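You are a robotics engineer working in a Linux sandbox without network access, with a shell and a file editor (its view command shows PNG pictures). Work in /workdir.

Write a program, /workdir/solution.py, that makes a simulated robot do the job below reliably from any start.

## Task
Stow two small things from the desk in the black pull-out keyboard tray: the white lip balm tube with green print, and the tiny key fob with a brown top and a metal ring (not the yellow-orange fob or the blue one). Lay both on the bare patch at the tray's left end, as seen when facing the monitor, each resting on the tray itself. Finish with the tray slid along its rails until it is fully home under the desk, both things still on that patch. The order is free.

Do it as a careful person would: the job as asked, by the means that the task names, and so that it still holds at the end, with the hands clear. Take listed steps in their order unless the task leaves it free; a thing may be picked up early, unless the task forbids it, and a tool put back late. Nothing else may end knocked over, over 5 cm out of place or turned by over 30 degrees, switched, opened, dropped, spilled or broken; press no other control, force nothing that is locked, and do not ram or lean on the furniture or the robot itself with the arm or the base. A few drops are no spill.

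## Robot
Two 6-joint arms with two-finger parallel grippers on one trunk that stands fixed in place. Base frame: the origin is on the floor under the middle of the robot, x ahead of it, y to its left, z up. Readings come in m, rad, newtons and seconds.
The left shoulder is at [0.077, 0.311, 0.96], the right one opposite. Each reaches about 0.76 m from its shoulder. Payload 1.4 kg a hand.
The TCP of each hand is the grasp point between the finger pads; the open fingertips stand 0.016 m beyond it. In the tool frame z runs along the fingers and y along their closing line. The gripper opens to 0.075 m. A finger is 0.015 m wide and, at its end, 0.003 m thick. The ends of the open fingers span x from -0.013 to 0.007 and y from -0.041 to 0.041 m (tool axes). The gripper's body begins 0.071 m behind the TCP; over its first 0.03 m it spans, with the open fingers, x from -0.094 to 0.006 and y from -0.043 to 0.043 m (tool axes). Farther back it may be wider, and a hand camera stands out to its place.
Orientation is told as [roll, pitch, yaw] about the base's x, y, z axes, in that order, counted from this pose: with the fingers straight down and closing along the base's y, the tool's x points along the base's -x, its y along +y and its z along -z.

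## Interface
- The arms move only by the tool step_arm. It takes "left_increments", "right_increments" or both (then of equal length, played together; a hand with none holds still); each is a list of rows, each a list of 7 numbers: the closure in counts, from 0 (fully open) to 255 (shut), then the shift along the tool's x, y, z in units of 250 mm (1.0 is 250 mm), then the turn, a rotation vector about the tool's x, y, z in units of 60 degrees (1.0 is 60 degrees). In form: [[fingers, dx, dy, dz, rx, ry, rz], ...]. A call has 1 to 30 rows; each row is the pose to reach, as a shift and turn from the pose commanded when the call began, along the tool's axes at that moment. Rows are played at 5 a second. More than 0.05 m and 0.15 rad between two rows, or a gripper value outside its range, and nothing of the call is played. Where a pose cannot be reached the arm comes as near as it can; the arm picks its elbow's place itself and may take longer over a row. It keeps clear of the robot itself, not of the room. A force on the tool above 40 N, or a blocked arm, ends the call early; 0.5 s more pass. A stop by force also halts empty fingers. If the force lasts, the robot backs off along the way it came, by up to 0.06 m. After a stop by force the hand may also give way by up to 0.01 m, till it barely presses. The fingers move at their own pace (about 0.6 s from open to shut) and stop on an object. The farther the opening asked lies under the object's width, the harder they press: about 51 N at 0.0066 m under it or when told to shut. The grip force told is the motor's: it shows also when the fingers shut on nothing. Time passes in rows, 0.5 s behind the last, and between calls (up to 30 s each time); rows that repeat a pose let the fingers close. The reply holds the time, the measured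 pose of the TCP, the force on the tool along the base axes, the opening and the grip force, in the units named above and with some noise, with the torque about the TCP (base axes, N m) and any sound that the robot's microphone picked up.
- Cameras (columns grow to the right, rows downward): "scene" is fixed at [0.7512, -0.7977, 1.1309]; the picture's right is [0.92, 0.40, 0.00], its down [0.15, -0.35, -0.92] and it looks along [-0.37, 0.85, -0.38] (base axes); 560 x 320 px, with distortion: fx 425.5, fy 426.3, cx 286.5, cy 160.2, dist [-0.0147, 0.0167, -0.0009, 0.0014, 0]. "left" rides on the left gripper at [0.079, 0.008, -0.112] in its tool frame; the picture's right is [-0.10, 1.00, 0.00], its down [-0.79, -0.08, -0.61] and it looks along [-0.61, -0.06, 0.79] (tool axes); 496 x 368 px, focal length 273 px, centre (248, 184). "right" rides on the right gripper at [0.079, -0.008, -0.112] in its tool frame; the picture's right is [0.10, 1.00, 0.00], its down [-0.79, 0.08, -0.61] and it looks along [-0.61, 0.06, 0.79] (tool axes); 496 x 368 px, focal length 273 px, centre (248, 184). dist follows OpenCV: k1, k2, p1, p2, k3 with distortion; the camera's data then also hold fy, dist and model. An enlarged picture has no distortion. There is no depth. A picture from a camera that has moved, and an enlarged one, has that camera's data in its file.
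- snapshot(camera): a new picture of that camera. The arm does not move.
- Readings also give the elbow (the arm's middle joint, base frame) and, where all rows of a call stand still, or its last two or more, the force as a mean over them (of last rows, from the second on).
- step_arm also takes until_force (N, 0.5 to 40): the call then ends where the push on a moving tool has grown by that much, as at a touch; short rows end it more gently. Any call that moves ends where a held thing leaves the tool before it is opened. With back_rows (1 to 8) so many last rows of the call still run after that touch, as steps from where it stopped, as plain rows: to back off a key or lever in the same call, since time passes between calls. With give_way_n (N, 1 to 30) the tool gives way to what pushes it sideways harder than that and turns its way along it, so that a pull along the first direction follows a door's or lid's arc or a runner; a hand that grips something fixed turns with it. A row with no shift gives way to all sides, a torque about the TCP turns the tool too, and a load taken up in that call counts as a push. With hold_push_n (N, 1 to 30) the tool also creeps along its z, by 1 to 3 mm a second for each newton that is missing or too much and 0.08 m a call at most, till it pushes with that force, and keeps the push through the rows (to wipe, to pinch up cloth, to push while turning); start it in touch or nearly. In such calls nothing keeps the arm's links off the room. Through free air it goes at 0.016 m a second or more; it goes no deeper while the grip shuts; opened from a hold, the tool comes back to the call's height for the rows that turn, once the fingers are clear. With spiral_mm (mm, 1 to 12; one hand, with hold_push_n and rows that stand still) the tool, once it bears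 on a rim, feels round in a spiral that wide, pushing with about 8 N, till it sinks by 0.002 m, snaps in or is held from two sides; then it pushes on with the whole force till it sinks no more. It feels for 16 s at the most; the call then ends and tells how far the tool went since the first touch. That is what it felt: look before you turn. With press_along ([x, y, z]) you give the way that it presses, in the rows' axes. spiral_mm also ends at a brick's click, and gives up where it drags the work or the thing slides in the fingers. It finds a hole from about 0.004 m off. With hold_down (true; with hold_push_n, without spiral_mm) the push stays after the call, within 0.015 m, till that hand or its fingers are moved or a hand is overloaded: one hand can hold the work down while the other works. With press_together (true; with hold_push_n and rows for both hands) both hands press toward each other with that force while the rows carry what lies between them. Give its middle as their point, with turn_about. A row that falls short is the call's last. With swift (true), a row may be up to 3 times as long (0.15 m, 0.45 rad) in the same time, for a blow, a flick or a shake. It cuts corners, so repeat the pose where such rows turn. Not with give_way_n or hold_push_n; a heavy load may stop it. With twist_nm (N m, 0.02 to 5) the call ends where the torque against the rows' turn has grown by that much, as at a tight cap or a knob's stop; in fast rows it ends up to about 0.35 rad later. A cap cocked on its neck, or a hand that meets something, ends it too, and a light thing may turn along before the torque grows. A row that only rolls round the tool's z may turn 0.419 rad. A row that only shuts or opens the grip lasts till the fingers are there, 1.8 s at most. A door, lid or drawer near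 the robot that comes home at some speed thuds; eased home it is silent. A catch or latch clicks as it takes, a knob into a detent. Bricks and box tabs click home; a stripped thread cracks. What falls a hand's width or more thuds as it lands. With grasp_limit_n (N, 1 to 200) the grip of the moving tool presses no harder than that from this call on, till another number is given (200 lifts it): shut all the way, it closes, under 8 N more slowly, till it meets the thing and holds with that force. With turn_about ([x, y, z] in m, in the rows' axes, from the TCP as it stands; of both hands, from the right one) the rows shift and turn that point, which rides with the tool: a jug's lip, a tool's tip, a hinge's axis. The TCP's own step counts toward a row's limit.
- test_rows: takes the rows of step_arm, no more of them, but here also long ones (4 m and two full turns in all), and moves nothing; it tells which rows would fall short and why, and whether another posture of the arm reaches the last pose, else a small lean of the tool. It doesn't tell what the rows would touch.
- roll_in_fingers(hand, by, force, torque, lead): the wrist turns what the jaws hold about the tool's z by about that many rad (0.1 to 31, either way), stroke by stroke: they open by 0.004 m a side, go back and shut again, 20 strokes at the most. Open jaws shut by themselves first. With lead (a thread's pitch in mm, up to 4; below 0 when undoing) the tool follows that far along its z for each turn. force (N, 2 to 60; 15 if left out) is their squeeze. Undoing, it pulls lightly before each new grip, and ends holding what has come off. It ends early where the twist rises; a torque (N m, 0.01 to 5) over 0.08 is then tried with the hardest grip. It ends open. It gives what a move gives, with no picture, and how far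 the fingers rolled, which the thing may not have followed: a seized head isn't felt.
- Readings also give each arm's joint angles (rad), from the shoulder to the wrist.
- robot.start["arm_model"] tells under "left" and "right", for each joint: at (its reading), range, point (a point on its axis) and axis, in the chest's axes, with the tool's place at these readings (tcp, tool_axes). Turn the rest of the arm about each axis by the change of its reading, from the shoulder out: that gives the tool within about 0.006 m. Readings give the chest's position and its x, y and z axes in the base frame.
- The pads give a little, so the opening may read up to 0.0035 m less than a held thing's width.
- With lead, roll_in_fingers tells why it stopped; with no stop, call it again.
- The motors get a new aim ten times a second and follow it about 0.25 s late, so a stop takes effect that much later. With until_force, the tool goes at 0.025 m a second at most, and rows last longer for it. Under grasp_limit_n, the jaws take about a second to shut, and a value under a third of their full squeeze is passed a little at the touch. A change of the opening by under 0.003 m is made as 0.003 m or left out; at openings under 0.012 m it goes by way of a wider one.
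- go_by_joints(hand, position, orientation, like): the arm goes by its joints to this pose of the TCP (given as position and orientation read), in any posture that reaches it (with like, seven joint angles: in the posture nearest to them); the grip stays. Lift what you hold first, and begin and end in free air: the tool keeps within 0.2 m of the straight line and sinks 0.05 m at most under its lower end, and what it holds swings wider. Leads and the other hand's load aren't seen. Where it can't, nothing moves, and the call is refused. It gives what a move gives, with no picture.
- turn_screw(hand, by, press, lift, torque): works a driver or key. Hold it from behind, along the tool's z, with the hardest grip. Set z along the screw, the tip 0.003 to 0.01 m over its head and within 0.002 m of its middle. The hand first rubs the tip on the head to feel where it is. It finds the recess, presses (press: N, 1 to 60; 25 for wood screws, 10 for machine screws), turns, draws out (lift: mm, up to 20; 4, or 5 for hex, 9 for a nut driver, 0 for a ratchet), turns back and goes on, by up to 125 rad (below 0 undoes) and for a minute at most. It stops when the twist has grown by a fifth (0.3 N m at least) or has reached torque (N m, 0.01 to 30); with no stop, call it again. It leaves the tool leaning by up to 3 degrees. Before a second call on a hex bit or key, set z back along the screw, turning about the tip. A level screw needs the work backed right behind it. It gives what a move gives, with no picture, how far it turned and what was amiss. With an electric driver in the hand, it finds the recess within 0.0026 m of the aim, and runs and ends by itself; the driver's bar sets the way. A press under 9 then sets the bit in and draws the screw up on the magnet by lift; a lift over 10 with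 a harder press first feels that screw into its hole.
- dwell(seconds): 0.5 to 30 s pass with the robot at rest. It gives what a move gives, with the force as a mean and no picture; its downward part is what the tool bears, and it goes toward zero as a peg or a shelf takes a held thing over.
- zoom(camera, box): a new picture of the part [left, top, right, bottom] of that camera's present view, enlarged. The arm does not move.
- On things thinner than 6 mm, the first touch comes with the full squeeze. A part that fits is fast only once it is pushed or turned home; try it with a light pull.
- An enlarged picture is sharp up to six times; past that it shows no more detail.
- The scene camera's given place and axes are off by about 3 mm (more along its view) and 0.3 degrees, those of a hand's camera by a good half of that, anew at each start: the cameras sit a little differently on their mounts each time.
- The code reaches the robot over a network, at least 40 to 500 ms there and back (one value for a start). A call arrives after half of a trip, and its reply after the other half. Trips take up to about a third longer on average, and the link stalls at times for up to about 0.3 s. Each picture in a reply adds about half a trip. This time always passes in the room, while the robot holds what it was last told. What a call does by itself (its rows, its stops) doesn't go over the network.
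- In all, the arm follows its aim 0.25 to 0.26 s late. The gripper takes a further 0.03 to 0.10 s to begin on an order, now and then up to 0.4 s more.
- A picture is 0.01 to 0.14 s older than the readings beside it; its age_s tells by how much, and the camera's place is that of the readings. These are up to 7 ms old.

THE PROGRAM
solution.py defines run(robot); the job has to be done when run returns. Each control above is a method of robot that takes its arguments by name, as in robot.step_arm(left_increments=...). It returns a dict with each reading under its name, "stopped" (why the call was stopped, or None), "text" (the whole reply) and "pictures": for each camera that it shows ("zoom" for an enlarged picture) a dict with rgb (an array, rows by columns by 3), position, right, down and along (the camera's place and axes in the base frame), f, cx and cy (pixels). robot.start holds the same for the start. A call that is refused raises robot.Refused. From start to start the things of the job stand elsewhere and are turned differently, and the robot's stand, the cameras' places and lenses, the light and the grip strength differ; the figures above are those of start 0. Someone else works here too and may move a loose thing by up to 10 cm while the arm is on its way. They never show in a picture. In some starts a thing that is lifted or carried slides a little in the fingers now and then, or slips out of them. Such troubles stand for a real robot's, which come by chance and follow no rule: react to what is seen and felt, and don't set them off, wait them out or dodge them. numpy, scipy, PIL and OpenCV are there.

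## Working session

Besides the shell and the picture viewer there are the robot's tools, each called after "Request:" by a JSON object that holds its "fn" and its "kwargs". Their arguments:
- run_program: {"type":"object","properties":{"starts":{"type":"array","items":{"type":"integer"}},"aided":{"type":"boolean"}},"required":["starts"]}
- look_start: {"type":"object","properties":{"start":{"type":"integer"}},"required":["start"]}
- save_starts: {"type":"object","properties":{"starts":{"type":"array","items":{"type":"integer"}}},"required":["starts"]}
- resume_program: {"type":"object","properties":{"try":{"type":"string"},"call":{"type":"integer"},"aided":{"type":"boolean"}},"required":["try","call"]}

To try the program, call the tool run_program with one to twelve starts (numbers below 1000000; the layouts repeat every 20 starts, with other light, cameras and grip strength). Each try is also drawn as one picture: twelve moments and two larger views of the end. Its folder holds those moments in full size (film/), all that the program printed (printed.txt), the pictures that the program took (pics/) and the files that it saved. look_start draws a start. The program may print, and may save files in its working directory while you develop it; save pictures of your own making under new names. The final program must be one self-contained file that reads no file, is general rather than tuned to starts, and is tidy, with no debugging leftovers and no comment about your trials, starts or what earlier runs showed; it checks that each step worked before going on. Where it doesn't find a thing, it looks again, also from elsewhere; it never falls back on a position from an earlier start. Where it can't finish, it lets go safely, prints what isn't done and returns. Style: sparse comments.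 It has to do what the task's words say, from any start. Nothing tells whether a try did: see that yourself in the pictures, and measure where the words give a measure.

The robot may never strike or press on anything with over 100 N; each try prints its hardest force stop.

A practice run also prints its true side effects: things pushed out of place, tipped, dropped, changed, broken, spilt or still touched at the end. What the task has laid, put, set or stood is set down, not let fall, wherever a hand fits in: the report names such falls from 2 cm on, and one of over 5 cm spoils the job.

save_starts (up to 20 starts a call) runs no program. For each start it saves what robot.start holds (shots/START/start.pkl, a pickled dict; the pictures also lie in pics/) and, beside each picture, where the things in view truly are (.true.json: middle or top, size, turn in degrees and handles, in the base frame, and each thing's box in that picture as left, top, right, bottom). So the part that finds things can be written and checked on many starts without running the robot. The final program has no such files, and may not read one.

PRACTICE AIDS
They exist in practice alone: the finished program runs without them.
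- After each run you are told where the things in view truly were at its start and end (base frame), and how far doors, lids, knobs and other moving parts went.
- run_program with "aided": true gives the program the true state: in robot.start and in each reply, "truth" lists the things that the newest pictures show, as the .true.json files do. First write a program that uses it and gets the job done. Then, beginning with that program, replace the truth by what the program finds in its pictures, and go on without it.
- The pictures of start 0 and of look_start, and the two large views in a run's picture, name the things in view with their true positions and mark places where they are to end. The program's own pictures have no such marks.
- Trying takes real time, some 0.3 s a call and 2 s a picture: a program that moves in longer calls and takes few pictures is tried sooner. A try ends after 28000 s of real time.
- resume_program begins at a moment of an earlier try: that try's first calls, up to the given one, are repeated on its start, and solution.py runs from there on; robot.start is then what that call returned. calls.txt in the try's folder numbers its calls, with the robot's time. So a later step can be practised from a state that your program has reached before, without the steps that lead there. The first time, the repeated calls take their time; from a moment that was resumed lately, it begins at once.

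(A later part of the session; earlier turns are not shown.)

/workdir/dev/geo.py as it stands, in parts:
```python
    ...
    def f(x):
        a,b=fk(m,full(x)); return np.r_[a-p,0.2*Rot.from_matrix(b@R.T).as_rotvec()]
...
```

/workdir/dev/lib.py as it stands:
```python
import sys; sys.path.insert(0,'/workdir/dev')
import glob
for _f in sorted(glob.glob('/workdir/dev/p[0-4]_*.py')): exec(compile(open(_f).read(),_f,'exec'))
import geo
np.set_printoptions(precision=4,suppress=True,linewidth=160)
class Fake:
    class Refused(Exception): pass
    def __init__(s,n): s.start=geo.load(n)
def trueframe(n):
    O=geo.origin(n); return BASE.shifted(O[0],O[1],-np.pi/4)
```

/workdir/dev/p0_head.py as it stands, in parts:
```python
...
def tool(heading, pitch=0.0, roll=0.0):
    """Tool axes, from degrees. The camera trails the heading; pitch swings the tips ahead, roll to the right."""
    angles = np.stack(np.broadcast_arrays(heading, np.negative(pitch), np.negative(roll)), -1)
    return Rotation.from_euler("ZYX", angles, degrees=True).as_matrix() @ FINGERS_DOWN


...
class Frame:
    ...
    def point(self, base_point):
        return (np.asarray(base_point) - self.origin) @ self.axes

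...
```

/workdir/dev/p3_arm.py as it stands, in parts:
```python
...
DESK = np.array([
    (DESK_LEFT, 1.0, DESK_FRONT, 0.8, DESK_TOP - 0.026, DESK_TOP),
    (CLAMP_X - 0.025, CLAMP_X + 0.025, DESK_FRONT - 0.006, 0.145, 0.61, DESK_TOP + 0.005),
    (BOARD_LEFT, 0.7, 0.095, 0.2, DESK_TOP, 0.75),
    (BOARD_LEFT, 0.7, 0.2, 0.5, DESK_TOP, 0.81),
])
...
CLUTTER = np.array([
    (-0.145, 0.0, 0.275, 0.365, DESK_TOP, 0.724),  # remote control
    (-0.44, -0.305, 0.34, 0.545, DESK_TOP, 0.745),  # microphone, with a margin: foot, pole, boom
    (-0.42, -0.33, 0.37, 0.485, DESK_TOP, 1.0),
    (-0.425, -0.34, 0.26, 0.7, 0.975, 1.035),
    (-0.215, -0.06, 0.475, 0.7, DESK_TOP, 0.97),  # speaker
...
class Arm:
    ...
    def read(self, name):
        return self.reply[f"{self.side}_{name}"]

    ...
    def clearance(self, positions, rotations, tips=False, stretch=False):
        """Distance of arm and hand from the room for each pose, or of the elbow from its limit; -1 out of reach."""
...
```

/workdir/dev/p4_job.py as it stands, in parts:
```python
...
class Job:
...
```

```bash
cd /workdir; for r in runs/009_start{2,5,19}; do echo $r; grep  "push\|!!\|feel\|touch_down" $r/trace.txt | cut -c1-110 | awk '/feel_tray/{f=1} f' | sed 's/  push //' | head -60; done
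```

```text
runs/009_start2
[125 t193.5] feel_tray() -> 0.563513464275374 cpu1.2
[126] @[ 0.2003 -0.1541  0.6033](91,47,1) d[-0.  1.  0.] F[-2.  0.  0.] tray 0.24
[127] @[ 0.2015 -0.1539  0.5652](90,48,1) d[-1.  1. -2.] F[-0. -0.  3.] tray 0.24
[128] @[ 0.2012 -0.1479  0.5652](90,48,0) d[-1.  2. -2.] F[-0. -1.  2.] tray 0.24
[129] @[ 0.2004 -0.1397  0.566 ](90,48,-0) d[-0.  1. -2.] F[ 0. -2.  2.] tray 0.24
[130] @[ 0.2013 -0.1324  0.5657](90,48,0) d[-1.  0. -3.] F[-1. -1.  2.] tray 0.24
[131] @[ 0.2007 -0.1263  0.5648](90,48,-0) d[-1.  1. -2.] F[ 1. -1.  3.] tray 0.24
[132] @[ 0.2005 -0.1253  0.5638](89,48,-0) d[-1.  7. -0.] F[ 0. -4.  1.] tray 0.24
[133] @[ 0.1989 -0.1248  0.5616](88,46,-1) d[ 1. 14.  6.] F[ 0. -5.  0.] tray 0.2399
[134] @[ 0.1985 -0.124   0.5615](87,45,-1) d[ 2. 20. 12.] F[ 1. -5. -3.] tray 0.2399
[135] @[ 0.1979 -0.1229  0.562 ](86,43,-1) d[ 2. 26. 16.] F[-0. -8. -2.] tray 0.2399
[136] @[ 0.1974 -0.1221  0.5622](85,42,-1) d[ 3. 32. 19.] F[ 2. -8. -3.] tray 0.2399
[137] @[ 0.1974 -0.1217  0.5626](85,41,-1) d[ 3. 39. 23.] F[ 2. -8. -3.] tray 0.2398
[138] @[ 0.1968 -0.1208  0.5632](84,40,-2) d[ 3. 45. 26.] F[  3. -10.  -4.] tray 0.2398
[139] @[ 0.1964 -0.1197  0.5632](83,39,-2) d[ 4. 51. 30.] F[  2. -11.  -3.] tray 0.2396
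[140] @[ 0.1961 -0.1178  0.5637](83,38,-1) d[ 4. 56. 33.] F[  1. -13.  -1.] tray 0.238
[141] @[ 0.196  -0.1141  0.5637](83,38,-1) d[ 4. 59. 36.] F[  2. -12.  -5.] tray 0.235
[142] @[ 0.1956 -0.1105  0.5644](82,38,-1) d[ 4. 63. 37.] F[  2. -12.  -4.] tray 0.2317
[143] @[ 0.1953 -0.1067  0.5647](81,37,-2) d[ 5. 66. 39.] F[  1. -11.  -4.] tray 0.2282
[144] @[ 0.1946 -0.101   0.5654](81,38,-2) d[ 5. 67. 40.] F[  2. -11.  -2.] tray 0.2227
[145] @[ 0.1934 -0.0775  0.5659](80,41,-4) d[ 7. 64. 40.] F[  0. -12.   3.] tray 0.1992
[146] @[ 0.1927 -0.0478  0.5659](79,47,-6) d[ 7. 54. 37.] F[  0. -11.   4.] tray 0.1687
[147] @[ 0.1918 -0.016   0.5651](78,55,-9) d[ 8. 42. 32.] F[ -0. -13.   7.] tray 0.1362
[148] @[0.191  0.0155 0.5648](77,63,-12) d[ 9. 30. 25.] F[ -2. -11.   6.] tray 0.1039
[149] @[0.1908 0.0426 0.5635](76,71,-15) d[ 9. 23. 19.] F[ -2. -12.   7.] tray 0.0763
[150] @[0.1917 0.0655 0.5621](74,76,-17) d[ 8. 20. 17.] F[ -2. -11.  10.] tray 0.0532
[151] @[0.1916 0.0871 0.5613](71,81,-21) d[ 8. 19. 16.] F[ -3. -11.   8.] tray 0.0316
[152] @[0.1917 0.0932 0.5611](67,83,-25) d[ 8. 20. 16.] F[ -4. -13.  10.] tray 0.0253
[153] @[0.1916 0.1006 0.5614](67,84,-25) d[ 8. 19. 16.] F[ -1. -11.   5.] tray 0.0181
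[154] @[0.1912 0.105  0.5613](64,85,-28) d[ 9. 19. 16.] F[ -3. -13.   9.] tray 0.0136
[155] @[0.1914 0.1087 0.5613](65,85,-27) d[ 9. 19. 16.] F[ -4. -12.   8.] tray 0.0103
[156] @[0.1912 0.113  0.5613](66,85,-27) d[ 9. 19. 16.] F[ -4. -12.   7.] tray 0.0059
[157] @[0.1911 0.1171 0.5616](66,85,-26) d[ 9. 19. 16.] F[ -3. -14.   7.] tray 0.0017
[158] @[0.1909 0.1193 0.5616](65,85,-27) d[ 9. 21. 15.] F[ -5. -17.  11.] tray -0.0
[159] @[0.1907 0.1197 0.5618](64,85,-28) d[ 9. 24. 16.] F[ -5. -18.  10.] tray -0.0
[160] @[0.1906 0.1196 0.5617](63,85,-29) d[ 9. 28. 19.] F[ -7. -22.  13.] tray -0.0
[161] @[0.1906 0.12   0.562 ](63,85,-30) d[ 9. 32. 21.] F[ -8. -24.  14.] tray -0.0
[162] @[0.1903 0.1204 0.5624](62,85,-31) d[10. 36. 23.] F[ -7. -26.  13.] tray -0.0
[162 t272.6] push(<function Job.plan_push.<locals>.<lambda> at 0x7fc54977fec0>, 0.563513464275374) -> True
[163] @[0.1958 0.073  0.5551](83,81,-7) d[4. 2. 7.] F[ 1.  2. -5.] tray -0.0
[164] @[ 0.1942 -0.0502  0.559 ](89,60,-1) d[6. 2. 5.] F[ 1.  1. -2.] tray -0.0
runs/009_start5
[115 t166.5] feel_tray() -> 0.5569999999999999
[116] @[ 0.063  -0.15    0.5999](90,48,1) d[-3. -3. -3.] F[ 1.  1. -2.] tray 0.24
[117] @[ 0.0604 -0.1524  0.5596](90,48,-0) d[-0. -1. -3.] F[1. 0. 3.] tray 0.24
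[118] @[ 0.0596 -0.1527  0.5565](90,48,-0) d[-0. -1. -2.] F[-0.  0.  3.] tray 0.24
[119] @[ 0.0588 -0.1485  0.557 ](90,48,-0) d[1. 2. 0.] F[ 1. -1. -1.] tray 0.24
[120] @[ 0.0576 -0.1415  0.557 ](90,48,-0) d[2. 2. 1.] F[-2. -1. -1.] tray 0.24
[121] @[ 0.0577 -0.1391  0.5564](89,48,-1) d[2. 7. 2.] F[-1. -4.  2.] tray 0.24
[122] @[ 0.0575 -0.1387  0.5564](88,47,-1) d[ 2. 13.  5.] F[ 1. -6.  2.] tray 0.2399
[123] @[ 0.0571 -0.1382  0.5567](87,45,-1) d[ 3. 20.  9.] F[-0. -8.  3.] tray 0.2399
[124] @[ 0.057  -0.1379  0.5568](87,44,-1) d[ 3. 26. 13.] F[-0. -9.  4.] tray 0.2399
[125] @[ 0.0565 -0.1377  0.5579](86,43,-2) d[ 3. 33. 16.] F[  0. -10.   3.] tray 0.2399
[126] @[ 0.0562 -0.1375  0.5581](85,41,-2) d[ 3. 40. 20.] F[  1. -13.   5.] tray 0.2398
[127] @[ 0.0562 -0.1375  0.5584](85,40,-2) d[ 3. 47. 24.] F[ -0. -13.   4.] tray 0.2398
[128] @[ 0.0559 -0.1369  0.5586](84,39,-2) d[ 4. 53. 28.] F[  1. -12.   4.] tray 0.2394
[129] @[ 0.0557 -0.1346  0.5591](84,38,-2) d[ 4. 58. 32.] F[  2. -12.   2.] tray 0.2376
[130] @[ 0.0557 -0.1308  0.5596](83,37,-2) d[ 4. 61. 34.] F[  1. -14.   2.] tray 0.2341
[131] @[ 0.0558 -0.1274  0.5598](83,36,-2) d[ 4. 65. 35.] F[  1. -14.   2.] tray 0.2308
[132] @[ 0.0555 -0.1228  0.5603](83,36,-2) d[ 4. 67. 37.] F[  0. -13.   1.] tray 0.2265
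[133] @[ 0.0551 -0.1175  0.5611](83,36,-2) d[ 5. 69. 38.] F[ -2. -14.   4.] tray 0.2223
[134] @[ 0.0543 -0.0962  0.5621](82,38,-3) d[ 5. 68. 37.] F[ -1. -14.  10.] tray 0.2032
[135] @[ 0.0543 -0.0685  0.5616](82,43,-4) d[ 5. 60. 36.] F[ -1. -14.   8.] tray 0.1753
[136] @[ 0.0549 -0.0381  0.56  ](81,50,-6) d[ 5. 50. 33.] F[ -2. -14.  10.] tray 0.1448
[137] @[ 0.0555 -0.007   0.5585](81,57,-7) d[ 4. 38. 29.] F[ -2. -13.  10.] tray 0.1135
[138] @[0.0562 0.0207 0.5567](81,64,-9) d[ 3. 31. 24.] F[ -2. -15.   9.] tray 0.086
[139] @[0.0572 0.0458 0.5549](80,70,-9) d[ 2. 26. 22.] F[ -4. -16.  13.] tray 0.0614
[140] @[0.0579 0.068  0.5543](80,75,-10) d[ 2. 23. 21.] F[ -2. -15.  10.] tray 0.0399
[141] @[0.0581 0.0756 0.5538](80,76,-10) d[ 2. 23. 20.] F[ -3. -14.   8.] tray 0.0327
[142] @[0.0583 0.0837 0.5537](80,78,-10) d[ 1. 22. 20.] F[ -2. -14.   9.] tray 0.0249
[143] @[0.0584 0.0911 0.5533](78,79,-12) d[ 1. 21. 20.] F[ -4. -16.  10.] tray 0.0178
[144] @[0.0584 0.0949 0.5533](79,80,-12) d[ 1. 22. 20.] F[ -3. -16.   8.] tray 0.0141
[145] @[0.0587 0.0996 0.5528](78,81,-13) d[ 1. 21. 20.] F[ -2. -14.   8.] tray 0.0096
[146] @[0.0589 0.1033 0.553 ](78,81,-13) d[ 1. 21. 20.] F[ -2. -15.   8.] tray 0.0062
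[147] @[0.0585 0.107  0.553 ](78,81,-13) d[ 1. 21. 20.] F[ -3. -16.   9.] tray 0.0023
[148] @[0.0589 0.1099 0.5529](78,82,-13) d[ 1. 22. 20.] F[ -3. -19.  10.] tray -0.0
[149] @[0.0588 0.1104 0.5526](77,82,-13) d[ 1. 26. 21.] F[ -5. -24.  14.] tray -0.0
   !! 150 ['stopped in row 7 (right hand): the force on the tool passed its limit at 40 N (the readings are fr
[150] @[0.0581 0.1087 0.554 ](77,83,-14) d[0. 0. 0.] F[-2. -5.  5.] tray -0.0
[150 t234.1] push(<function Job.plan_push.<locals>.<lambda> at 0x7fa2f98d7c40>, 0.5569999999999999) -> True
[151] @[0.0554 0.0617 0.5437](86,76,-4) d[ 5.  2. 10.] F[ 0.  1. -5.] tray -0.0
[152] @[ 0.0561 -0.0474  0.5522](89,59,-1) d[ 4. -1.  5.] F[-1.  1. -3.] tray -0.0
runs/009_start19
[127 t185.2] feel_tray() -> 0.5643342782258393 cpu1.3
[128] @[ 0.1579 -0.1545  0.604 ](90,48,0) d[2. 1. 0.] F[-0.  1.  0.] tray 0.2398
[129] @[ 0.1616 -0.1531  0.5673](90,48,0) d[-2.  0. -3.] F[-1.  1.  3.] tray 0.2398
[130] @[ 0.1612 -0.1531  0.5641](90,48,0) d[-3.  0. -3.] F[-2.  1.  5.] tray 0.2398
[131] @[ 0.1582 -0.1481  0.565 ](90,48,-1) d[ 0.  2. -0.] F[ 3. -1. -0.] tray 0.2398
[132] @[ 0.1558 -0.141   0.5651](89,48,-1) d[3. 2. 0.] F[-1. -1.  0.] tray 0.2398
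[133] @[ 0.1566 -0.1342  0.5661](90,48,-1) d[ 2.  2. -1.] F[-1. -1.  0.] tray 0.2398
[134] @[ 0.158  -0.1299  0.566 ](89,48,-1) d[ 0.  5. -1.] F[ 0. -3.  2.] tray 0.2398
[135] @[ 0.1578 -0.1295  0.5642](88,47,-1) d[ 1. 12.  2.] F[-1. -5.  2.] tray 0.2397
[136] @[ 0.1566 -0.1286  0.5629](87,45,-1) d[ 2. 18.  9.] F[ 1. -5. -1.] tray 0.2397
[137] @[ 0.1562 -0.1276  0.5629](86,44,-1) d[ 2. 24. 14.] F[ 1. -6. -3.] tray 0.2397
[138] @[ 0.1558 -0.1271  0.563 ](86,43,-1) d[ 3. 30. 18.] F[ 1. -8. -3.] tray 0.2397
[139] @[ 0.1555 -0.1261  0.5635](85,41,-1) d[ 3. 36. 21.] F[ 2. -8. -4.] tray 0.2396
[140] @[ 0.1548 -0.1257  0.5638](84,40,-2) d[ 4. 43. 25.] F[ 2. -9. -3.] tray 0.2396
[141] @[ 0.1546 -0.1248  0.564 ](84,39,-2) d[ 4. 49. 29.] F[  1. -10.  -3.] tray 0.2395
[142] @[ 0.1543 -0.1233  0.5639](83,38,-1) d[ 4. 54. 32.] F[  2. -11.  -5.] tray 0.2387
[143] @[ 0.1542 -0.1205  0.5647](83,37,-1) d[ 4. 59. 35.] F[  2. -10.  -5.] tray 0.2366
[144] @[ 0.1536 -0.1172  0.5645](82,37,-1) d[ 5. 62. 38.] F[  2. -10.  -5.] tray 0.2335
[145] @[ 0.153  -0.1127  0.5653](82,37,-2) d[ 5. 65. 40.] F[  3. -10.  -6.] tray 0.2294
[146] @[ 0.1525 -0.1077  0.5661](82,37,-2) d[ 6. 67. 40.] F[  1. -12.  -3.] tray 0.2242
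[147] @[ 0.1516 -0.0862  0.5665](80,39,-3) d[ 7. 65. 40.] F[ -0. -11.   0.] tray 0.2026
[148] @[ 0.1512 -0.0598  0.5666](79,44,-5) d[ 7. 59. 39.] F[ -1. -12.   6.] tray 0.175
[149] @[ 0.1508 -0.0294  0.5664](78,52,-7) d[ 8. 49. 35.] F[ -3. -13.   6.] tray 0.1432
[150] @[0.1507 0.0046 0.5658](77,60,-10) d[ 8. 35. 29.] F[ -2. -11.   6.] tray 0.1076
[151] @[0.1502 0.0346 0.5645](76,68,-13) d[ 8. 25. 21.] F[ -3. -13.  11.] tray 0.0755
[152] @[0.1502 0.0586 0.5632](75,75,-16) d[ 8. 21. 17.] F[ -3. -12.  11.] tray 0.0504
[153] @[0.1503 0.0804 0.5629](73,80,-18) d[ 8. 19. 15.] F[ -4. -12.   9.] tray 0.028
[154] @[0.1501 0.0879 0.5623](69,82,-22) d[ 8. 18. 15.] F[ -4. -12.   8.] tray 0.0202
[155] @[0.1501 0.0949 0.5622](68,83,-23) d[ 8. 18. 15.] F[ -3. -11.   7.] tray 0.013
[156] @[0.15   0.1    0.5621](67,84,-25) d[ 8. 17. 15.] F[ -4. -11.   7.] tray 0.008
[157] @[0.1496 0.1034 0.562 ](66,85,-26) d[ 9. 18. 15.] F[ -6. -14.  11.] tray 0.0044
[158] @[0.1499 0.1068 0.5622](66,85,-26) d[ 8. 18. 15.] F[ -3. -13.   7.] tray 0.0011
[159] @[0.1499 0.1084 0.5623](67,85,-25) d[ 8. 21. 15.] F[ -6. -16.  11.] tray -0.0
[160] @[0.1496 0.1087 0.5625](66,85,-26) d[ 9. 24. 17.] F[ -5. -19.  10.] tray -0.0
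[161] @[0.1493 0.1092 0.5625](66,86,-26) d[ 9. 28. 19.] F[ -5. -20.   8.] tray -0.0
[162] @[0.149  0.1094 0.5625](65,86,-27) d[ 9. 32. 21.] F[ -7. -25.  12.] tray -0.0
[162 t251.5] push(<function Job.plan_push.<locals>.<lambda> at 0x7fccf4003f60>, 0.5643342782258393) -> True
[163] @[0.1558 0.0605 0.5559](85,80,-5) d[4. 4. 7.] F[ 1.  2. -4.] tray -0.0
[164] @[ 0.1555 -0.049   0.5598](89,60,-1) d[4. 1. 5.] F[-1.  2. -4.] tray -0.0
```

```bash
cd /workdir; cat > /tmp/pp.py <<'E'
exec(open('/workdir/dev/lib.py').read())
done=set()
for n in range(20):
    j=Job(Fake(n)); f=trueframe(n); j.left.frame=j.right.frame=f
    b=tuple(f.point(j.right.chain.points[0])[:2].round(2))
    if b in done: continue
    done.add(b)
    j.right.room=np.vstack([DESK,CLUTTER])
    print(n,b)
    for y in (-0.16,-0.1,0.0,0.14):
        row=[]
        for x in (-0.03,0.02,0.08,0.14,0.2,0.26,0.32,0.38):
            p=np.arange(30,91,3.)
            c=j.right.clearance(np.tile([x,y,0.562],(len(p),1)),tool(90,p),stretch=True)
            ok=p[c>0.012]
            row.append(f'{ok.min():.0f}-{ok.max():.0f}' if len(ok) else '  -  ')
        print('   ',y,' '.join(row))
print(j.right.chain.low,j.right.chain.high)
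E
python /tmp/pp.py
```

```text
0 (np.float64(-0.17), np.float64(-0.43))
    -0.16 30-51 30-60 30-72 30-81 30-87 30-87   -     -  
    -0.1 30-54 30-63 30-72 30-81 30-87 33-84   -     -  
    0.0 30-66 30-69 30-78 30-87 36-84   -     -     -  
    0.14   -   81-84 81-81   -     -     -     -     -  
1 (np.float64(-0.12), np.float64(-0.48))
    -0.16 30-48 30-54 30-63 30-72 30-81 30-87 33-84   -  
    -0.1 30-54 30-60 30-66 30-75 30-84 30-87 54-75   -  
    0.0 30-69 30-72 30-78 30-84 36-84 60-72   -     -  
    0.14   -   81-81   -     -     -     -     -     -  
2 (np.float64(-0.07), np.float64(-0.38))
    -0.16   -     -   30-45 30-72 30-81 30-87 30-87 30-87
    -0.1 30-30 30-42 30-51 30-66 30-75 30-84 30-87 30-84
    0.0 30-51 30-54 30-60 30-69 30-75 30-84 30-84   -  
    0.14   -     -     -   81-87 81-84   -     -     -  
4 (np.float64(-0.12), np.float64(-0.38))
    -0.16   -   30-42 30-69 30-81 30-84 30-87 30-87   -  
    -0.1 30-42 30-51 30-63 30-75 30-81 30-87 30-84   -  
    0.0 30-54 30-60 30-66 30-75 30-84 30-87 54-75   -  
    0.14   -     -   81-84 81-84   -     -     -     -  
6 (np.float64(-0.12), np.float64(-0.43))
    -0.16 30-39 30-51 30-63 30-75 30-81 30-87 30-87   -  
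    -0.1 30-48 30-54 30-63 30-72 30-81 30-87 36-84   -  
    0.0 30-60 30-66 30-72 30-78 30-87 39-84   -     -  
    0.14   -   81-87 81-84   -     -     -     -     -  
9 (np.float64(-0.07), np.float64(-0.48))
    -0.16 30-42 30-48 30-54 30-66 30-75 30-81 30-87 39-81
    -0.1 30-51 30-54 30-60 30-69 30-75 30-84 30-84   -  
    0.0 30-66 30-69 30-72 30-78 30-87 39-84   -     -  
    0.14   -   81-84   -     -     -     -     -     -  
10 (np.float64(-0.07), np.float64(-0.43))
    -0.16 30-30 30-39 30-51 30-66 30-75 30-84 30-87 30-84
    -0.1 30-45 30-48 30-57 30-66 30-75 30-81 30-87 42-81
    0.0 30-60 30-60 30-66 30-72 30-81 30-87 42-81   -  
    0.14   -   81-84 81-87 81-84   -     -     -     -  
[-2.5831 -1.5359  0.      0.0349 -1.5359  0.0349 -2.0595] [3.0194 2.0595 0.     3.0543 1.5359 3.1067 2.0595]
```

```bash
cd /workdir; cut -c1-250 runs/009_start16/trace.txt | head -60
```

```text
[1 t4.6] travel([ 0.0723 -0.4094  0.97  ](44,-0,-0)) -> True @[ 0.0711 -0.4109  0.9699](44,-0,0) d[1. 2. 0.] F[-2.  0. -2.] w0.075
[2 t10.5] travel([-0.03  -0.11   0.635](91,5,8)) -> True @[-0.0274 -0.1078  0.6409](91,5,8) d[-3. -2. -6.] F[-11.   2.   4.] w0.075
find_tray [ 0.0157 -0.0195] (0.9391075372695923, np.float64(-0.04399583384437923), np.float64(-0.14652864052642126), np.float64(0.03490658503988659))
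[4 t12.3] travel([-0.03  -0.11   0.635](91,5,12)) -> True @[-0.0283 -0.1088  0.6412](91,5,12) d[-2. -1. -6.] F[-11.   2.   4.] w0.075
find_tray [ 0.0001 -0.003 ] (0.7984070181846619, np.float64(-0.05936922759459382), np.float64(-0.13008822632954076), np.float64(0.05235987755982989))
[5 t12.3] locate_tray() -> None
[6 t14.2] set_opening(0.042) -> True @[-0.0273 -0.1059  0.6406](91,5,12) d[-3. -1. -6.] F[-3.  1.  1.] w0.042 |fob [-0.3936  0.2994  0.712 ] yaw 162 tilt 3
[7 t18.3] travel([-0.2   0.04  0.85](70,15,-0)) -> True @[-0.1994  0.0373  0.8459](70,14,-0) d[-1.  3.  4.] F[-0. -0. -1.] w0.042
[8 t18.3] spot(key fob, view) -> S(-0.3535 0.2378 -178 lv0.7070 sc0.74 su0.10) |fob [-0.3874  0.2845  0.72  ] yaw 162 tilt 3 |balm [-0.1883  0.1633  0.715 ] yaw 89 tilt 90
[8 t18.3] spot(lip balm, view) -> S(-0.1598 0.1588 92 lv0.7070 sc0.99 su1.00) |fob [-0.3874  0.2845  0.72  ] yaw 162 tilt 3 |balm [-0.1883  0.1633  0.715 ] yaw 89 tilt 90
[8 t18.3] search(key fob) -> S(-0.3535 0.2378 -178 lv0.7070 sc0.74 su0.10)
[9 t24.0] travel([-0.35    0.2379  0.8039](2,-4,0)) -> True @[-0.3487  0.2367  0.8064](2,-3,-0) d[-1.  1. -2.] F[-2. -2.  0.] w0.042
[10 t24.0] spot(key fob, view) -> S(-0.3811 0.2923 163 lv0.7070 sc0.89 su0.28) |fob [-0.3874  0.2845  0.72  ] yaw 162 tilt 3 |balm [-0.1883  0.1633  0.715 ] yaw 89 tilt 90
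[12 t35.0] travel([-0.3517  0.2739  0.79  ](148,44,-0)) -> True @[-0.3531  0.2741  0.7918](148,44,1) d[ 1. -0. -2.] F[-4. -1.  1.] w0.042
[13 t35.0] spot(key fob, view) -> S(-0.3694 0.2838 157 lv0.7070 sc0.80 su0.28) |fob [-0.3874  0.2845  0.72  ] yaw 162 tilt 3 |balm [-0.1883  0.1633  0.715 ] yaw 89 tilt 90
[14 t36.9] travel([-0.3633  0.2791  0.7552](142,40,-0)) -> True @[-0.3653  0.2765  0.7511](142,41,-1) d[2. 3. 4.] F[ 1. -1. -1.] w0.042
[15 t36.9] spot(key fob, view) -> S(-0.3796 0.2862 158 lv0.7070 sc0.83 su0.28) |fob [-0.3874  0.2845  0.72  ] yaw 162 tilt 3 |balm [-0.1883  0.1633  0.715 ] yaw 89 tilt 90
[15 t36.9] hover(key fob, S(-0.3535 0.2378 -178 lv0.7070 sc0.74 su0.10)) -> S(-0.3796 0.2862 158 lv0.7070 sc0.83 su0.28)
[18 t40.6] settle([-0.3796  0.2862  0.736 ](143,40,0)) -> True @[-0.3781  0.2879  0.7379](144,40,1) d[-1. -1. -4.] F[-3. -3.  2.] w0.042
[29 t51.6] touch_down(0.695) -> 0.7086010483407323 @[-0.3789  0.2877  0.7157](144,40,0) d[-0. -0. -7.] F[ 0. -1.  5.] w0.042 |fob [-0.3874  0.2845  0.72  ] yaw 162 tilt 3 |balm [-0.1883  0.1633  0.715 ] yaw 89 tilt 90
[35 t57.5] settle([-0.3765  0.2806  0.7237](143,40,0)) -> True @[-0.3774  0.2794  0.7228](143,40,-0) d[ 1. -2. -4.] F[-2. -1.  1.] w0.042
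[41 t63.4] touch_down(0.695) -> 0.7081546585764902 @[-0.3781  0.2783  0.7154](143,40,-1) d[ 2. -1. -6.] F[-1. -1.  3.] w0.042 |fob [-0.3874  0.2845  0.72  ] yaw 162 tilt 3 |balm [-0.1883  0.1633  0.715 ] yaw 89 tilt 90
[42 t63.4] straddle(key fob, S(-0.3796 0.2862 158 lv0.7070 sc0.83 su0.28)) -> S(-0.3752 0.2776 -127 lv0.7082 sc0.71 su0.14) |fob [-0.3874  0.2845  0.72  ] yaw 162 tilt 3 |balm [-0.1883  0.1633  0.715 ] yaw 89 tilt 90
[43 t67.2] set_opening(0.0) -> True @[-0.3762  0.2799  0.7135](143,40,-0) d[ 0. -2. -4.] F[-2. -0.  2.] w0.0 |fob [-0.3873  0.2916  0.72  ] yaw 172 tilt 3 |balm [-0.1883  0.1633  0.715 ] yaw 89 tilt 90
[43 t67.2] pick(key fob) -> None cpu1.1
[44 t69.4] set_opening(0.042) -> True @[-0.3853  0.2707  0.7148](140,41,-5) d[ 9.  7. -6.] F[-0. -1.  5.] w0.0414 |fob [-0.3873  0.2916  0.72  ] yaw 172 tilt 3 |balm [-0.1883  0.1633  0.715 ] yaw 89 tilt 90
[45 t71.3] let_go() -> None |fob [-0.3873  0.2916  0.72  ] yaw 172 tilt 3 |balm [-0.1883  0.1633  0.715 ] yaw 89 tilt 90
[46 t76.8] travel([-0.3   0.1   0.85](70,15,-0)) -> True @[-0.3034  0.1008  0.8458](71,15,-1) d[ 3. -1.  4.] F[ 3.  2. -1.] w0.0417
[47 t76.8] spot(key fob, view) -> S(-0.3641 0.2861 172 lv0.7070 sc0.90 su0.16) |fob [-0.3873  0.2916  0.72  ] yaw 172 tilt 3 |balm [-0.1883  0.1633  0.715 ] yaw 89 tilt 90
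[47 t76.8] search(key fob) -> S(-0.3641 0.2861 172 lv0.7070 sc0.90 su0.16)
[48 t82.8] travel([-0.3387  0.2664  0.7923](142,40,-0)) -> True @[-0.3382  0.2646  0.7948](142,40,0) d[-1.  2. -3.] F[-4. -2.  1.] w0.0417
[49 t82.8] spot(key fob, view) -> S(-0.3714 0.2907 166 lv0.7070 sc0.84 su0.16) |fob [-0.3873  0.2916  0.72  ] yaw 172 tilt 3 |balm [-0.1883  0.1633  0.715 ] yaw 89 tilt 90
[50 t84.8] travel([-0.3651  0.2861  0.7552](151,40,5)) -> True @[-0.3612  0.2851  0.759 ](151,39,5) d[-4.  1. -4.] F[-0.  0.  2.] w0.0417
[51 t84.8] spot(key fob, view) -> S(-0.3781 0.2938 169 lv0.7070 sc0.84 su0.16) |fob [-0.3873  0.2916  0.72  ] yaw 172 tilt 3 |balm [-0.1883  0.1633  0.715 ] yaw 89 tilt 90
[51 t84.8] hover(key fob, S(-0.3641 0.2861 172 lv0.7070 sc0.90 su0.16)) -> S(-0.3781 0.2938 169 lv0.7070 sc0.84 su0.16)
[53 t88.4] settle([-0.3781  0.2938  0.736 ](139,44,-0)) -> True @[-0.3781  0.2926  0.7344](139,44,-0) d[-4.  1. -2.] F[-5. -4.  3.] w0.0417
[63 t98.2] touch_down(0.695) -> 0.7090175720257784 @[-0.3796  0.2932  0.7162](138,44,-1) d[-2.  1. -6.] F[-0. -2.  4.] w0.0414 |fob [-0.3873  0.2916  0.72  ] yaw 172 tilt 3 |balm [-0.1883  0.1633  0.715 ] yaw 89 tilt 90
[69 t104.3] settle([-0.3744  0.2812  0.7242](139,44,-0)) -> True @[-0.3748  0.281   0.7245](139,44,-0) d[ 2. -1. -4.] F[-4. -3.  3.] w0.0417
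[76 t111.1] touch_down(0.695) -> 0.7080158396184645 @[-0.3749  0.2812  0.7152](138,44,-1) d[ 3. -1. -8.] F[-2. -2.  4.] w0.0414 |fob [-0.3873  0.2916  0.72  ] yaw 172 tilt 3 |balm [-0.1883  0.1633  0.715 ] yaw 89 tilt 90
[81 t116.1] settle([-0.3728  0.2779  0.7232](139,44,-0)) -> True @[-0.3728  0.2765  0.7214](139,44,0) d[ 1. -1. -3.] F[-5. -3.  4.] w0.0417
[87 t122.0] touch_down(0.695) -> 0.7079758303386994 @[-0.3745  0.2758  0.7153](138,44,-1) d[ 2. -0. -7.] F[-1. -2.  4.] w0.0414 |fob [-0.3873  0.2916  0.72  ] yaw 172 tilt 3 |balm [-0.1883  0.1633  0.715 ] yaw 89 tilt 90
[88 t122.0] straddle(key fob, S(-0.3781 0.2938 169 lv0.7070 sc0.84 su0.16)) -> S(-0.3721 0.2764 -128 lv0.7080 sc0.68 su0.22) |fob [-0.3873  0.2916  0.72  ] yaw 172 tilt 3 |balm [-0.1883  0.1633  0.715 ] yaw 89 tilt 90
[89 t125.8] set_opening(0.0) -> True @[-0.3701  0.2792  0.713 ](139,44,1) d[-2. -3. -5.] F[ 0. -0.  3.] w0.0 |fob [-0.3873  0.2916  0.72  ] yaw 172 tilt 3 |balm [-0.1883  0.1633  0.715 ] yaw 89 tilt 90
[89 t125.8] pick(key fob) -> None
[90 t128.8] set_opening(0.042) -> True @[-0.3817  0.2689  0.7148](135,45,-5) d[10.  7. -7.] F[-3. -2.  4.] w0.0423 |fob [-0.3873  0.2916  0.72  ] yaw 172 tilt 3 |balm [-0.1883  0.1633  0.715 ] yaw 89 tilt 90
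[91 t130.8] let_go() -> None |fob [-0.3873  0.2916  0.72  ] yaw 172 tilt 3 |balm [-0.1883  0.1633  0.715 ] yaw 89 tilt 90
[92 t136.1] travel([-0.3   0.1   0.85](70,15,-0)) -> True @[-0.3035  0.0996  0.8461](70,15,-1) d[3. 0. 4.] F[-0. -1. -1.] w0.0426
[93 t136.1] spot(key fob, view) -> S(-0.3643 0.2860 175 lv0.7070 sc0.90 su0.20) |fob [-0.3873  0.2916  0.72  ] yaw 172 tilt 3 |balm [-0.1883  0.1633  0.715 ] yaw 89 tilt 90
[93 t136.1] search(key fob) -> S(-0.3643 0.2860 175 lv0.7070 sc0.90 su0.20)
[94 t142.1] travel([-0.3382  0.2673  0.7923](145,40,-0)) -> True @[-0.337   0.2659  0.7936](144,39,-0) d[-1.  1. -1.] F[-3. -1.  1.] w0.0426
[95 t142.1] spot(key fob, view) -> S(-0.3708 0.2908 167 lv0.7070 sc0.84 su0.20) |fob [-0.3873  0.2916  0.72  ] yaw 172 tilt 3 |balm [-0.1883  0.1633  0.715 ] yaw 89 tilt 90
[96 t144.0] travel([-0.3645  0.2863  0.7552](152,40,5)) -> True @[-0.3613  0.2847  0.758 ](152,39,6) d[-3.  2. -3.] F[ 1. -1.  2.] w0.0426
[97 t144.0] spot(key fob, view) -> S(-0.3779 0.2932 167 lv0.7070 sc0.84 su0.20) |fob [-0.3873  0.2916  0.72  ] yaw 172 tilt 3 |balm [-0.1883  0.1633  0.715 ] yaw 89 tilt 90
[97 t144.0] hover(key fob, S(-0.3643 0.2860 175 lv0.7070 sc0.90 su0.20)) -> S(-0.3779 0.2932 167 lv0.7070 sc0.84 su0.20)
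[99 t147.1] settle([-0.3779  0.2932  0.736 ](152,40,5)) -> True @[-0.3796  0.292   0.736 ](152,40,5) d[-1.  1. -3.] F[-4. -3.  3.] w0.0426
[110 t158.0] touch_down(0.695) -> 0.7059214571157605 @[-0.3795  0.292   0.7142](152,40,5) d[-1.  1. -6.] F[-2. -2.  4.] w0.0423 |fob [-0.3873  0.2916  0.72  ] yaw 172 tilt 3 |balm [-0.1883  0.1633  0.715 ] yaw 89 tilt 90
[111 t158.0] straddle(key fob, S(-0.3779 0.2932 167 lv0.7070 sc0.84 su0.20)) -> S(-0.3819 0.2913 148 lv0.7059 sc0.75 su0.20) |fob [-0.3873  0.2916  0.72  ] yaw 172 tilt 3 |balm [-0.1883  0.1633  0.715 ] yaw 89 tilt 90
[112 t162.0] set_opening(0.0) -> True @[-0.3775  0.2954  0.7133](152,41,5) d[-3. -2. -5.] F[-2. -2.  2.] w0.0 |fob [-0.3943  0.3029  0.72  ] yaw -156 tilt 3 |balm [-0.1883  0.1633  0.715 ] yaw 89 tilt 90
[112 t162.0] pick(key fob) -> None
[113 t164.0] set_opening(0.042) -> True @[-0.3842  0.287   0.7141](150,41,2) d[ 4.  6. -6.] F[-1. -3.  5.] w0.0423 |fob [-0.3943  0.3029  0.72  ] yaw -156 tilt 3 |balm [-0.1883  0.1633  0.715 ] yaw 89 tilt 90
```

```bash
cd /workdir; ls runs/009_start16/pics | head -40; cat dev/showfob.py; cat dev/mont.py
```

```text
000_left.json
000_left.png
000_right.json
000_right.png
000_scene.json
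000_scene.png
004_left.json
004_left.png
006_left.json
006_left.png
010_left.json
010_left.png
013_zoom.json
013_zoom.png
017_zoom.json
017_zoom.png
020_zoom.json
020_zoom.png
037_zoom.json
037_zoom.png
051_zoom.json
051_zoom.png
058_left.json
058_left.png
061_zoom.json
061_zoom.png
063_zoom.json
063_zoom.png
078_zoom.json
078_zoom.png
094_zoom.json
094_zoom.png
106_zoom.json
106_zoom.png
113_left.json
113_left.png
115_zoom.json
115_zoom.png
118_zoom.json
118_zoom.png
exec(open('/workdir/dev/lib.py').read())
import pickle,glob,sys
def T(tr,name):
    for x in tr or []:
        if x['name']==name and 'centre' in x: return np.array(x['centre'])
tiles=[]
for a in sys.argv[1:]:
    run,i=a.split(':'); i=int(i); n=int(run.split('start')[1])%20; L=pickle.load(open(f'/workdir/runs/{run}/log.pkl','rb')); F=trueframe(n)
    last=[F.point(T(l[2].get('truth'),"brown key fob's button")) for l in L[:i+1] if T(l[2].get('truth'),"brown key fob's button") is not None][-1]
    v=View(list(L[i][2]['pictures'].values())[0],F); lv=DESK_TOP if last[2]>.65 else TRAY_TOP
    th=Fob(); s=th.find(v,lv,(last[0]-.08,last[0]+.08,last[1]-.08,last[1]+.08))
    crop=Crop(v,s.middle if s else last); m=th.mark(crop.rgb)
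    a1=np.clip(crop.rgb,0,255).astype(np.uint8)[60:180,60:180]; a2=np.repeat((m*255).astype(np.uint8)[...,None],3,-1)
    if s:
        o=crop.outline(th.PARTS,s); a2[...,2]=(o*255).astype(np.uint8)
        print(a,round(float(s.score),2),'inside rgb pct',np.percentile(crop.rgb[o>.9],[10,50,90],axis=0).round().tolist(),'bg',np.median(crop.rgb[40:200,40:200].reshape(-1,3),0).round())
    tiles.append(cv2.resize(np.hstack([a1,a2[60:180,60:180]]),None,fx=1.5,fy=1.5))
while len(tiles)%4: tiles.append(tiles[0]*0)
cv2.imwrite('/workdir/v/m.png',np.vstack([np.hstack(tiles[i:i+4]) for i in range(0,len(tiles),4)])[...,::-1])
import sys,cv2,numpy as np,glob
out=sys.argv[1]; cols=int(sys.argv[2]); sc=float(sys.argv[3]); fs=sys.argv[4:]
ims=[cv2.imread(f) for f in fs]
H=max(i.shape[0] for i in ims);W=max(i.shape[1] for i in ims)
t=[]
for f,i in zip(fs,ims):
    c=np.zeros((H,W,3),np.uint8); c[:i.shape[0],:i.shape[1]]=i
    c=cv2.resize(c,None,fx=sc,fy=sc,interpolation=cv2.INTER_AREA if sc<1 else cv2.INTER_CUBIC)
    cv2.putText(c,'/'.join(f.split('/')[-3::2])[-30:],(3,12),0,0.4,(0,255,255),1); t.append(c)
while len(t)%cols: t.append(t[0]*0)
cv2.imwrite(out,np.vstack([np.hstack(t[i:i+cols]) for i in range(0,len(t),cols)]))
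```

```bash
cd /workdir; python dev/mont.py v/m.png 3 0.8 runs/009_start16/pics/{017,020,037,051,078,106}_zoom.png
```

```text
(no output)
```

View /workdir/v/m.png

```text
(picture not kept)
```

```bash
cd /workdir; cut -c1-220 runs/009_start16/trace.txt | sed -n 61,78p; echo; grep -n -B6 -A4 "straddle.*None" runs/009_start11/trace.txt | cut -c1-240; echo;  grep -n -B5 -A6 "hover.*None" runs/009_start19/trace.txt | cut -c1-240
```

```text
[114 t166.0] let_go() -> None |fob [-0.3943  0.3029  0.72  ] yaw -156 tilt 3 |balm [-0.1883  0.1633  0.715 ] yaw 89 tilt 90
[115 t171.9] travel([-0.3   0.1   0.85](70,15,-0)) -> True @[-0.3044  0.1004  0.8452](70,15,-1) d[ 4. -0.  5.] F[-1.  1. -3.] w0.0426
[116 t171.9] spot(key fob, view) -> S(-0.3714 0.2962 -158 lv0.7070 sc0.85 su0.17) |fob [-0.3943  0.3029  0.72  ] yaw -156 tilt 3 |balm [-0.1883  0.1633  0.715 ] yaw 89 tilt 90
[116 t171.9] search(key fob) -> S(-0.3714 0.2962 -158 lv0.7070 sc0.85 su0.17)
[117 t175.8] travel([-0.3907  0.2658  0.7887](37,44,-15)) -> True @[-0.3896  0.2663  0.7915](37,44,-15) d[-1. -0. -3.] F[1. 0. 3.] w0.0426
[118 t175.8] spot(key fob, view) -> S(-0.3709 0.3543 -164 lv0.7070 sc0.72 su0.14) |fob [-0.3943  0.3029  0.72  ] yaw -156 tilt 3 |balm [-0.1883  0.1633  0.715 ] yaw 89 tilt 90
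[118 t175.8] hover(key fob, S(-0.3714 0.2962 -158 lv0.7070 sc0.85 su0.17)) -> None
[118 t175.8] pick(key fob) -> None
[119 t178.4] let_go() -> None |fob [-0.3943  0.3029  0.72  ] yaw -156 tilt 3 |balm [-0.1883  0.1633  0.715 ] yaw 89 tilt 90
[120 t181.7] travel([-0.22  0.2   0.83](70,15,-0)) -> True @[-0.2218  0.2025  0.8326](70,16,-0) d[ 2. -2. -3.] F[-5. -2. -0.] w0.0426
[121 t181.7] spot(key fob, view) -> S(-0.3676 0.2926 -153 lv0.7070 sc0.81 su0.22) |fob [-0.3943  0.3029  0.72  ] yaw -156 tilt 3 |balm [-0.1883  0.1633  0.715 ] yaw 89 tilt 90
[121 t181.7] search(key fob) -> S(-0.3676 0.2926 -153 lv0.7070 sc0.81 su0.22)
[122 t185.5] travel([-0.3874  0.2634  0.7894](42,44,-10)) -> True @[-0.388   0.2615  0.786 ](42,43,-10) d[1. 2. 3.] F[ 2.  1. -1.] w0.0426
[123 t185.5] spot(key fob, view) -> S(-0.3711 0.3569 -164 lv0.7070 sc0.70 su0.12) |fob [-0.3943  0.3029  0.72  ] yaw -156 tilt 3 |balm [-0.1883  0.1633  0.715 ] yaw 89 tilt 90
[123 t185.5] hover(key fob, S(-0.3676 0.2926 -153 lv0.7070 sc0.81 su0.22)) -> None
[123 t185.5] pick(key fob) -> None
[124 t188.0] let_go() -> None |fob [-0.3943  0.3029  0.72  ] yaw -156 tilt 3 |balm [-0.1883  0.1633  0.715 ] yaw 89 tilt 90
[125 t191.3] travel([-0.22  0.2   0.83](70,15,-0)) -> True @[-0.2219  0.2023  0.8321](70,15,-0) d[ 2. -2. -2.] F[-6. -3.  2.] w0.0426

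33-[50 t90.5] spot(lip balm, view) -> S(-0.1732 0.1434 94 lv0.7070 sc0.78 su1.00) |fob [0.0165 0.0274 0.581 ] yaw 154 tilt 3 |balm [-0.1744  0.1449  0.715 ] yaw 90 tilt 90
34-[51 t92.9] travel([-0.1733  0.145   0.7579](-86,8,-0)) -> True @[-0.1715  0.1497  0.7621](-86,8,-0) d[-2. -5. -4.] F[-5. -2.  1.] w0.0423
35-[52 t92.9] spot(lip balm, view) -> S(-0.1724 0.1409 94 lv0.7070 sc0.77 su1.00) |fob [0.0165 0.0274 0.581 ] yaw 154 tilt 3 |balm [-0.1744  0.1449  0.715 ] yaw 90 tilt 90
36-[52 t92.9] hover(lip balm, S(-0.1687 0.1469 94 lv0.7070 sc0.99 su1.00)) -> S(-0.1724 0.1409 94 lv0.7070 sc0.77 su1.00) cpu1.6
37-[54 t96.1] settle([-0.1724  0.1409  0.736 ](-86,8,-0)) -> True @[-0.1716  0.1401  0.7356](-86,8,-0) d[-4. -4. -4.] F[1. 1. 1.] w0.0423
38-[65 t108.2] touch_down(0.695) -> 0.7073816414426782 @[-0.1712  0.1394  0.7144](-86,8,-0) d[-4. -3. -8.] F[0. 1. 5.] w0.042 |fob [0.0165 0.0274 0.581 ] yaw 154 tilt 3 |balm [-0.1744  0.1449  0.715 ] yaw 90 tilt 90
39:[66 t108.2] straddle(lip balm, S(-0.1724 0.1409 94 lv0.7070 sc0.77 su1.00)) -> None |fob [0.0165 0.0274 0.581 ] yaw 154 tilt 3 |balm [-0.1744  0.1449  0.715 ] yaw 90 tilt 90
40-[66 t108.2] pick(lip balm) -> None cpu1.9
41-[67 t111.0] let_go() -> None |fob [0.0165 0.0274 0.581 ] yaw 154 tilt 3 |balm [-0.1744  0.1449  0.715 ] yaw 90 tilt 90
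42-[69 t122.0] travel([-0.2   0.04  0.85](70,15,-0)) -> True @[-0.2     0.0401  0.846 ](70,14,-0) d[ 0. -0.  4.] F[ 0.  1. -1.] w0.0423
43-[70 t122.0] spot(lip balm, view) -> S(-0.1675 0.1458 94 lv0.7070 sc0.99 su1.00) |fob [0.0165 0.0274 0.581 ] yaw 154 tilt 3 |balm [-0.1744  0.1449  0.715 ] yaw 90 tilt 90

34-[55 t84.1] travel([-0.1627  0.158   0.8029](-88,12,0)) -> True @[-0.1614  0.1566  0.7987](-88,12,0) d[-1.  1.  4.] F[ 4.  0. -1.] w0.0421 cpu1.1
35-[56 t84.1] spot(lip balm, view) -> S(-0.1717 0.1365 92 lv0.7070 sc0.78 su1.00) |fob [0.0205 0.0102 0.581 ] yaw 167 tilt 3 |balm [-0.1775  0.1435  0.715 ] yaw 91 tilt 90
36-[57 t85.7] travel([-0.1718  0.139   0.7577](-88,12,-0)) -> True @[-0.1676  0.142   0.7631](-88,12,-1) d[-4. -3. -5.] F[2. 0. 1.] w0.0421
37-[58 t85.7] spot(lip balm, view) -> None |fob [0.0205 0.0102 0.581 ] yaw 167 tilt 3 |balm [-0.1775  0.1435  0.715 ] yaw 91 tilt 90
38-[59 t85.7] spot(lip balm, view) -> None |fob [0.0134 0.0243 0.573 ] yaw 167 tilt 3 |balm [-0.1775  0.1435  0.715 ] yaw 91 tilt 90
39:[59 t85.7] hover(lip balm, S(-0.1623 0.1476 92 lv0.7070 sc0.97 su1.00)) -> None cpu1.8
40-[59 t85.7] pick(lip balm) -> None cpu1.8
41-[60 t87.8] let_go() -> None |fob [0.0134 0.0243 0.573 ] yaw 167 tilt 3 |balm [-0.1775  0.1435  0.715 ] yaw 91 tilt 90
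42-[62 t98.2] travel([-0.2   0.04  0.85](70,15,-0)) -> True @[-0.2022  0.0421  0.8463](70,15,-1) d[ 2. -2.  4.] F[-1.  1. -2.] w0.0421
43-[63 t98.2] spot(lip balm, view) -> S(-0.1617 0.1457 91 lv0.7070 sc0.97 su1.00) |fob [0.0205 0.0102 0.581 ] yaw 167 tilt 3 |balm [-0.1775  0.1435  0.715 ] yaw 91 tilt 90
44-[63 t98.2] search(lip balm) -> S(-0.1617 0.1457 91 lv0.7070 sc0.97 su1.00)
45-[64 t100.6] travel([-0.1615  0.1353  0.8029](91,12,-0)) -> True @[-0.1606  0.1344  0.8058](91,12,0) d[-1.  1. -3.] F[-5. -1.  0.] w0.0421
```

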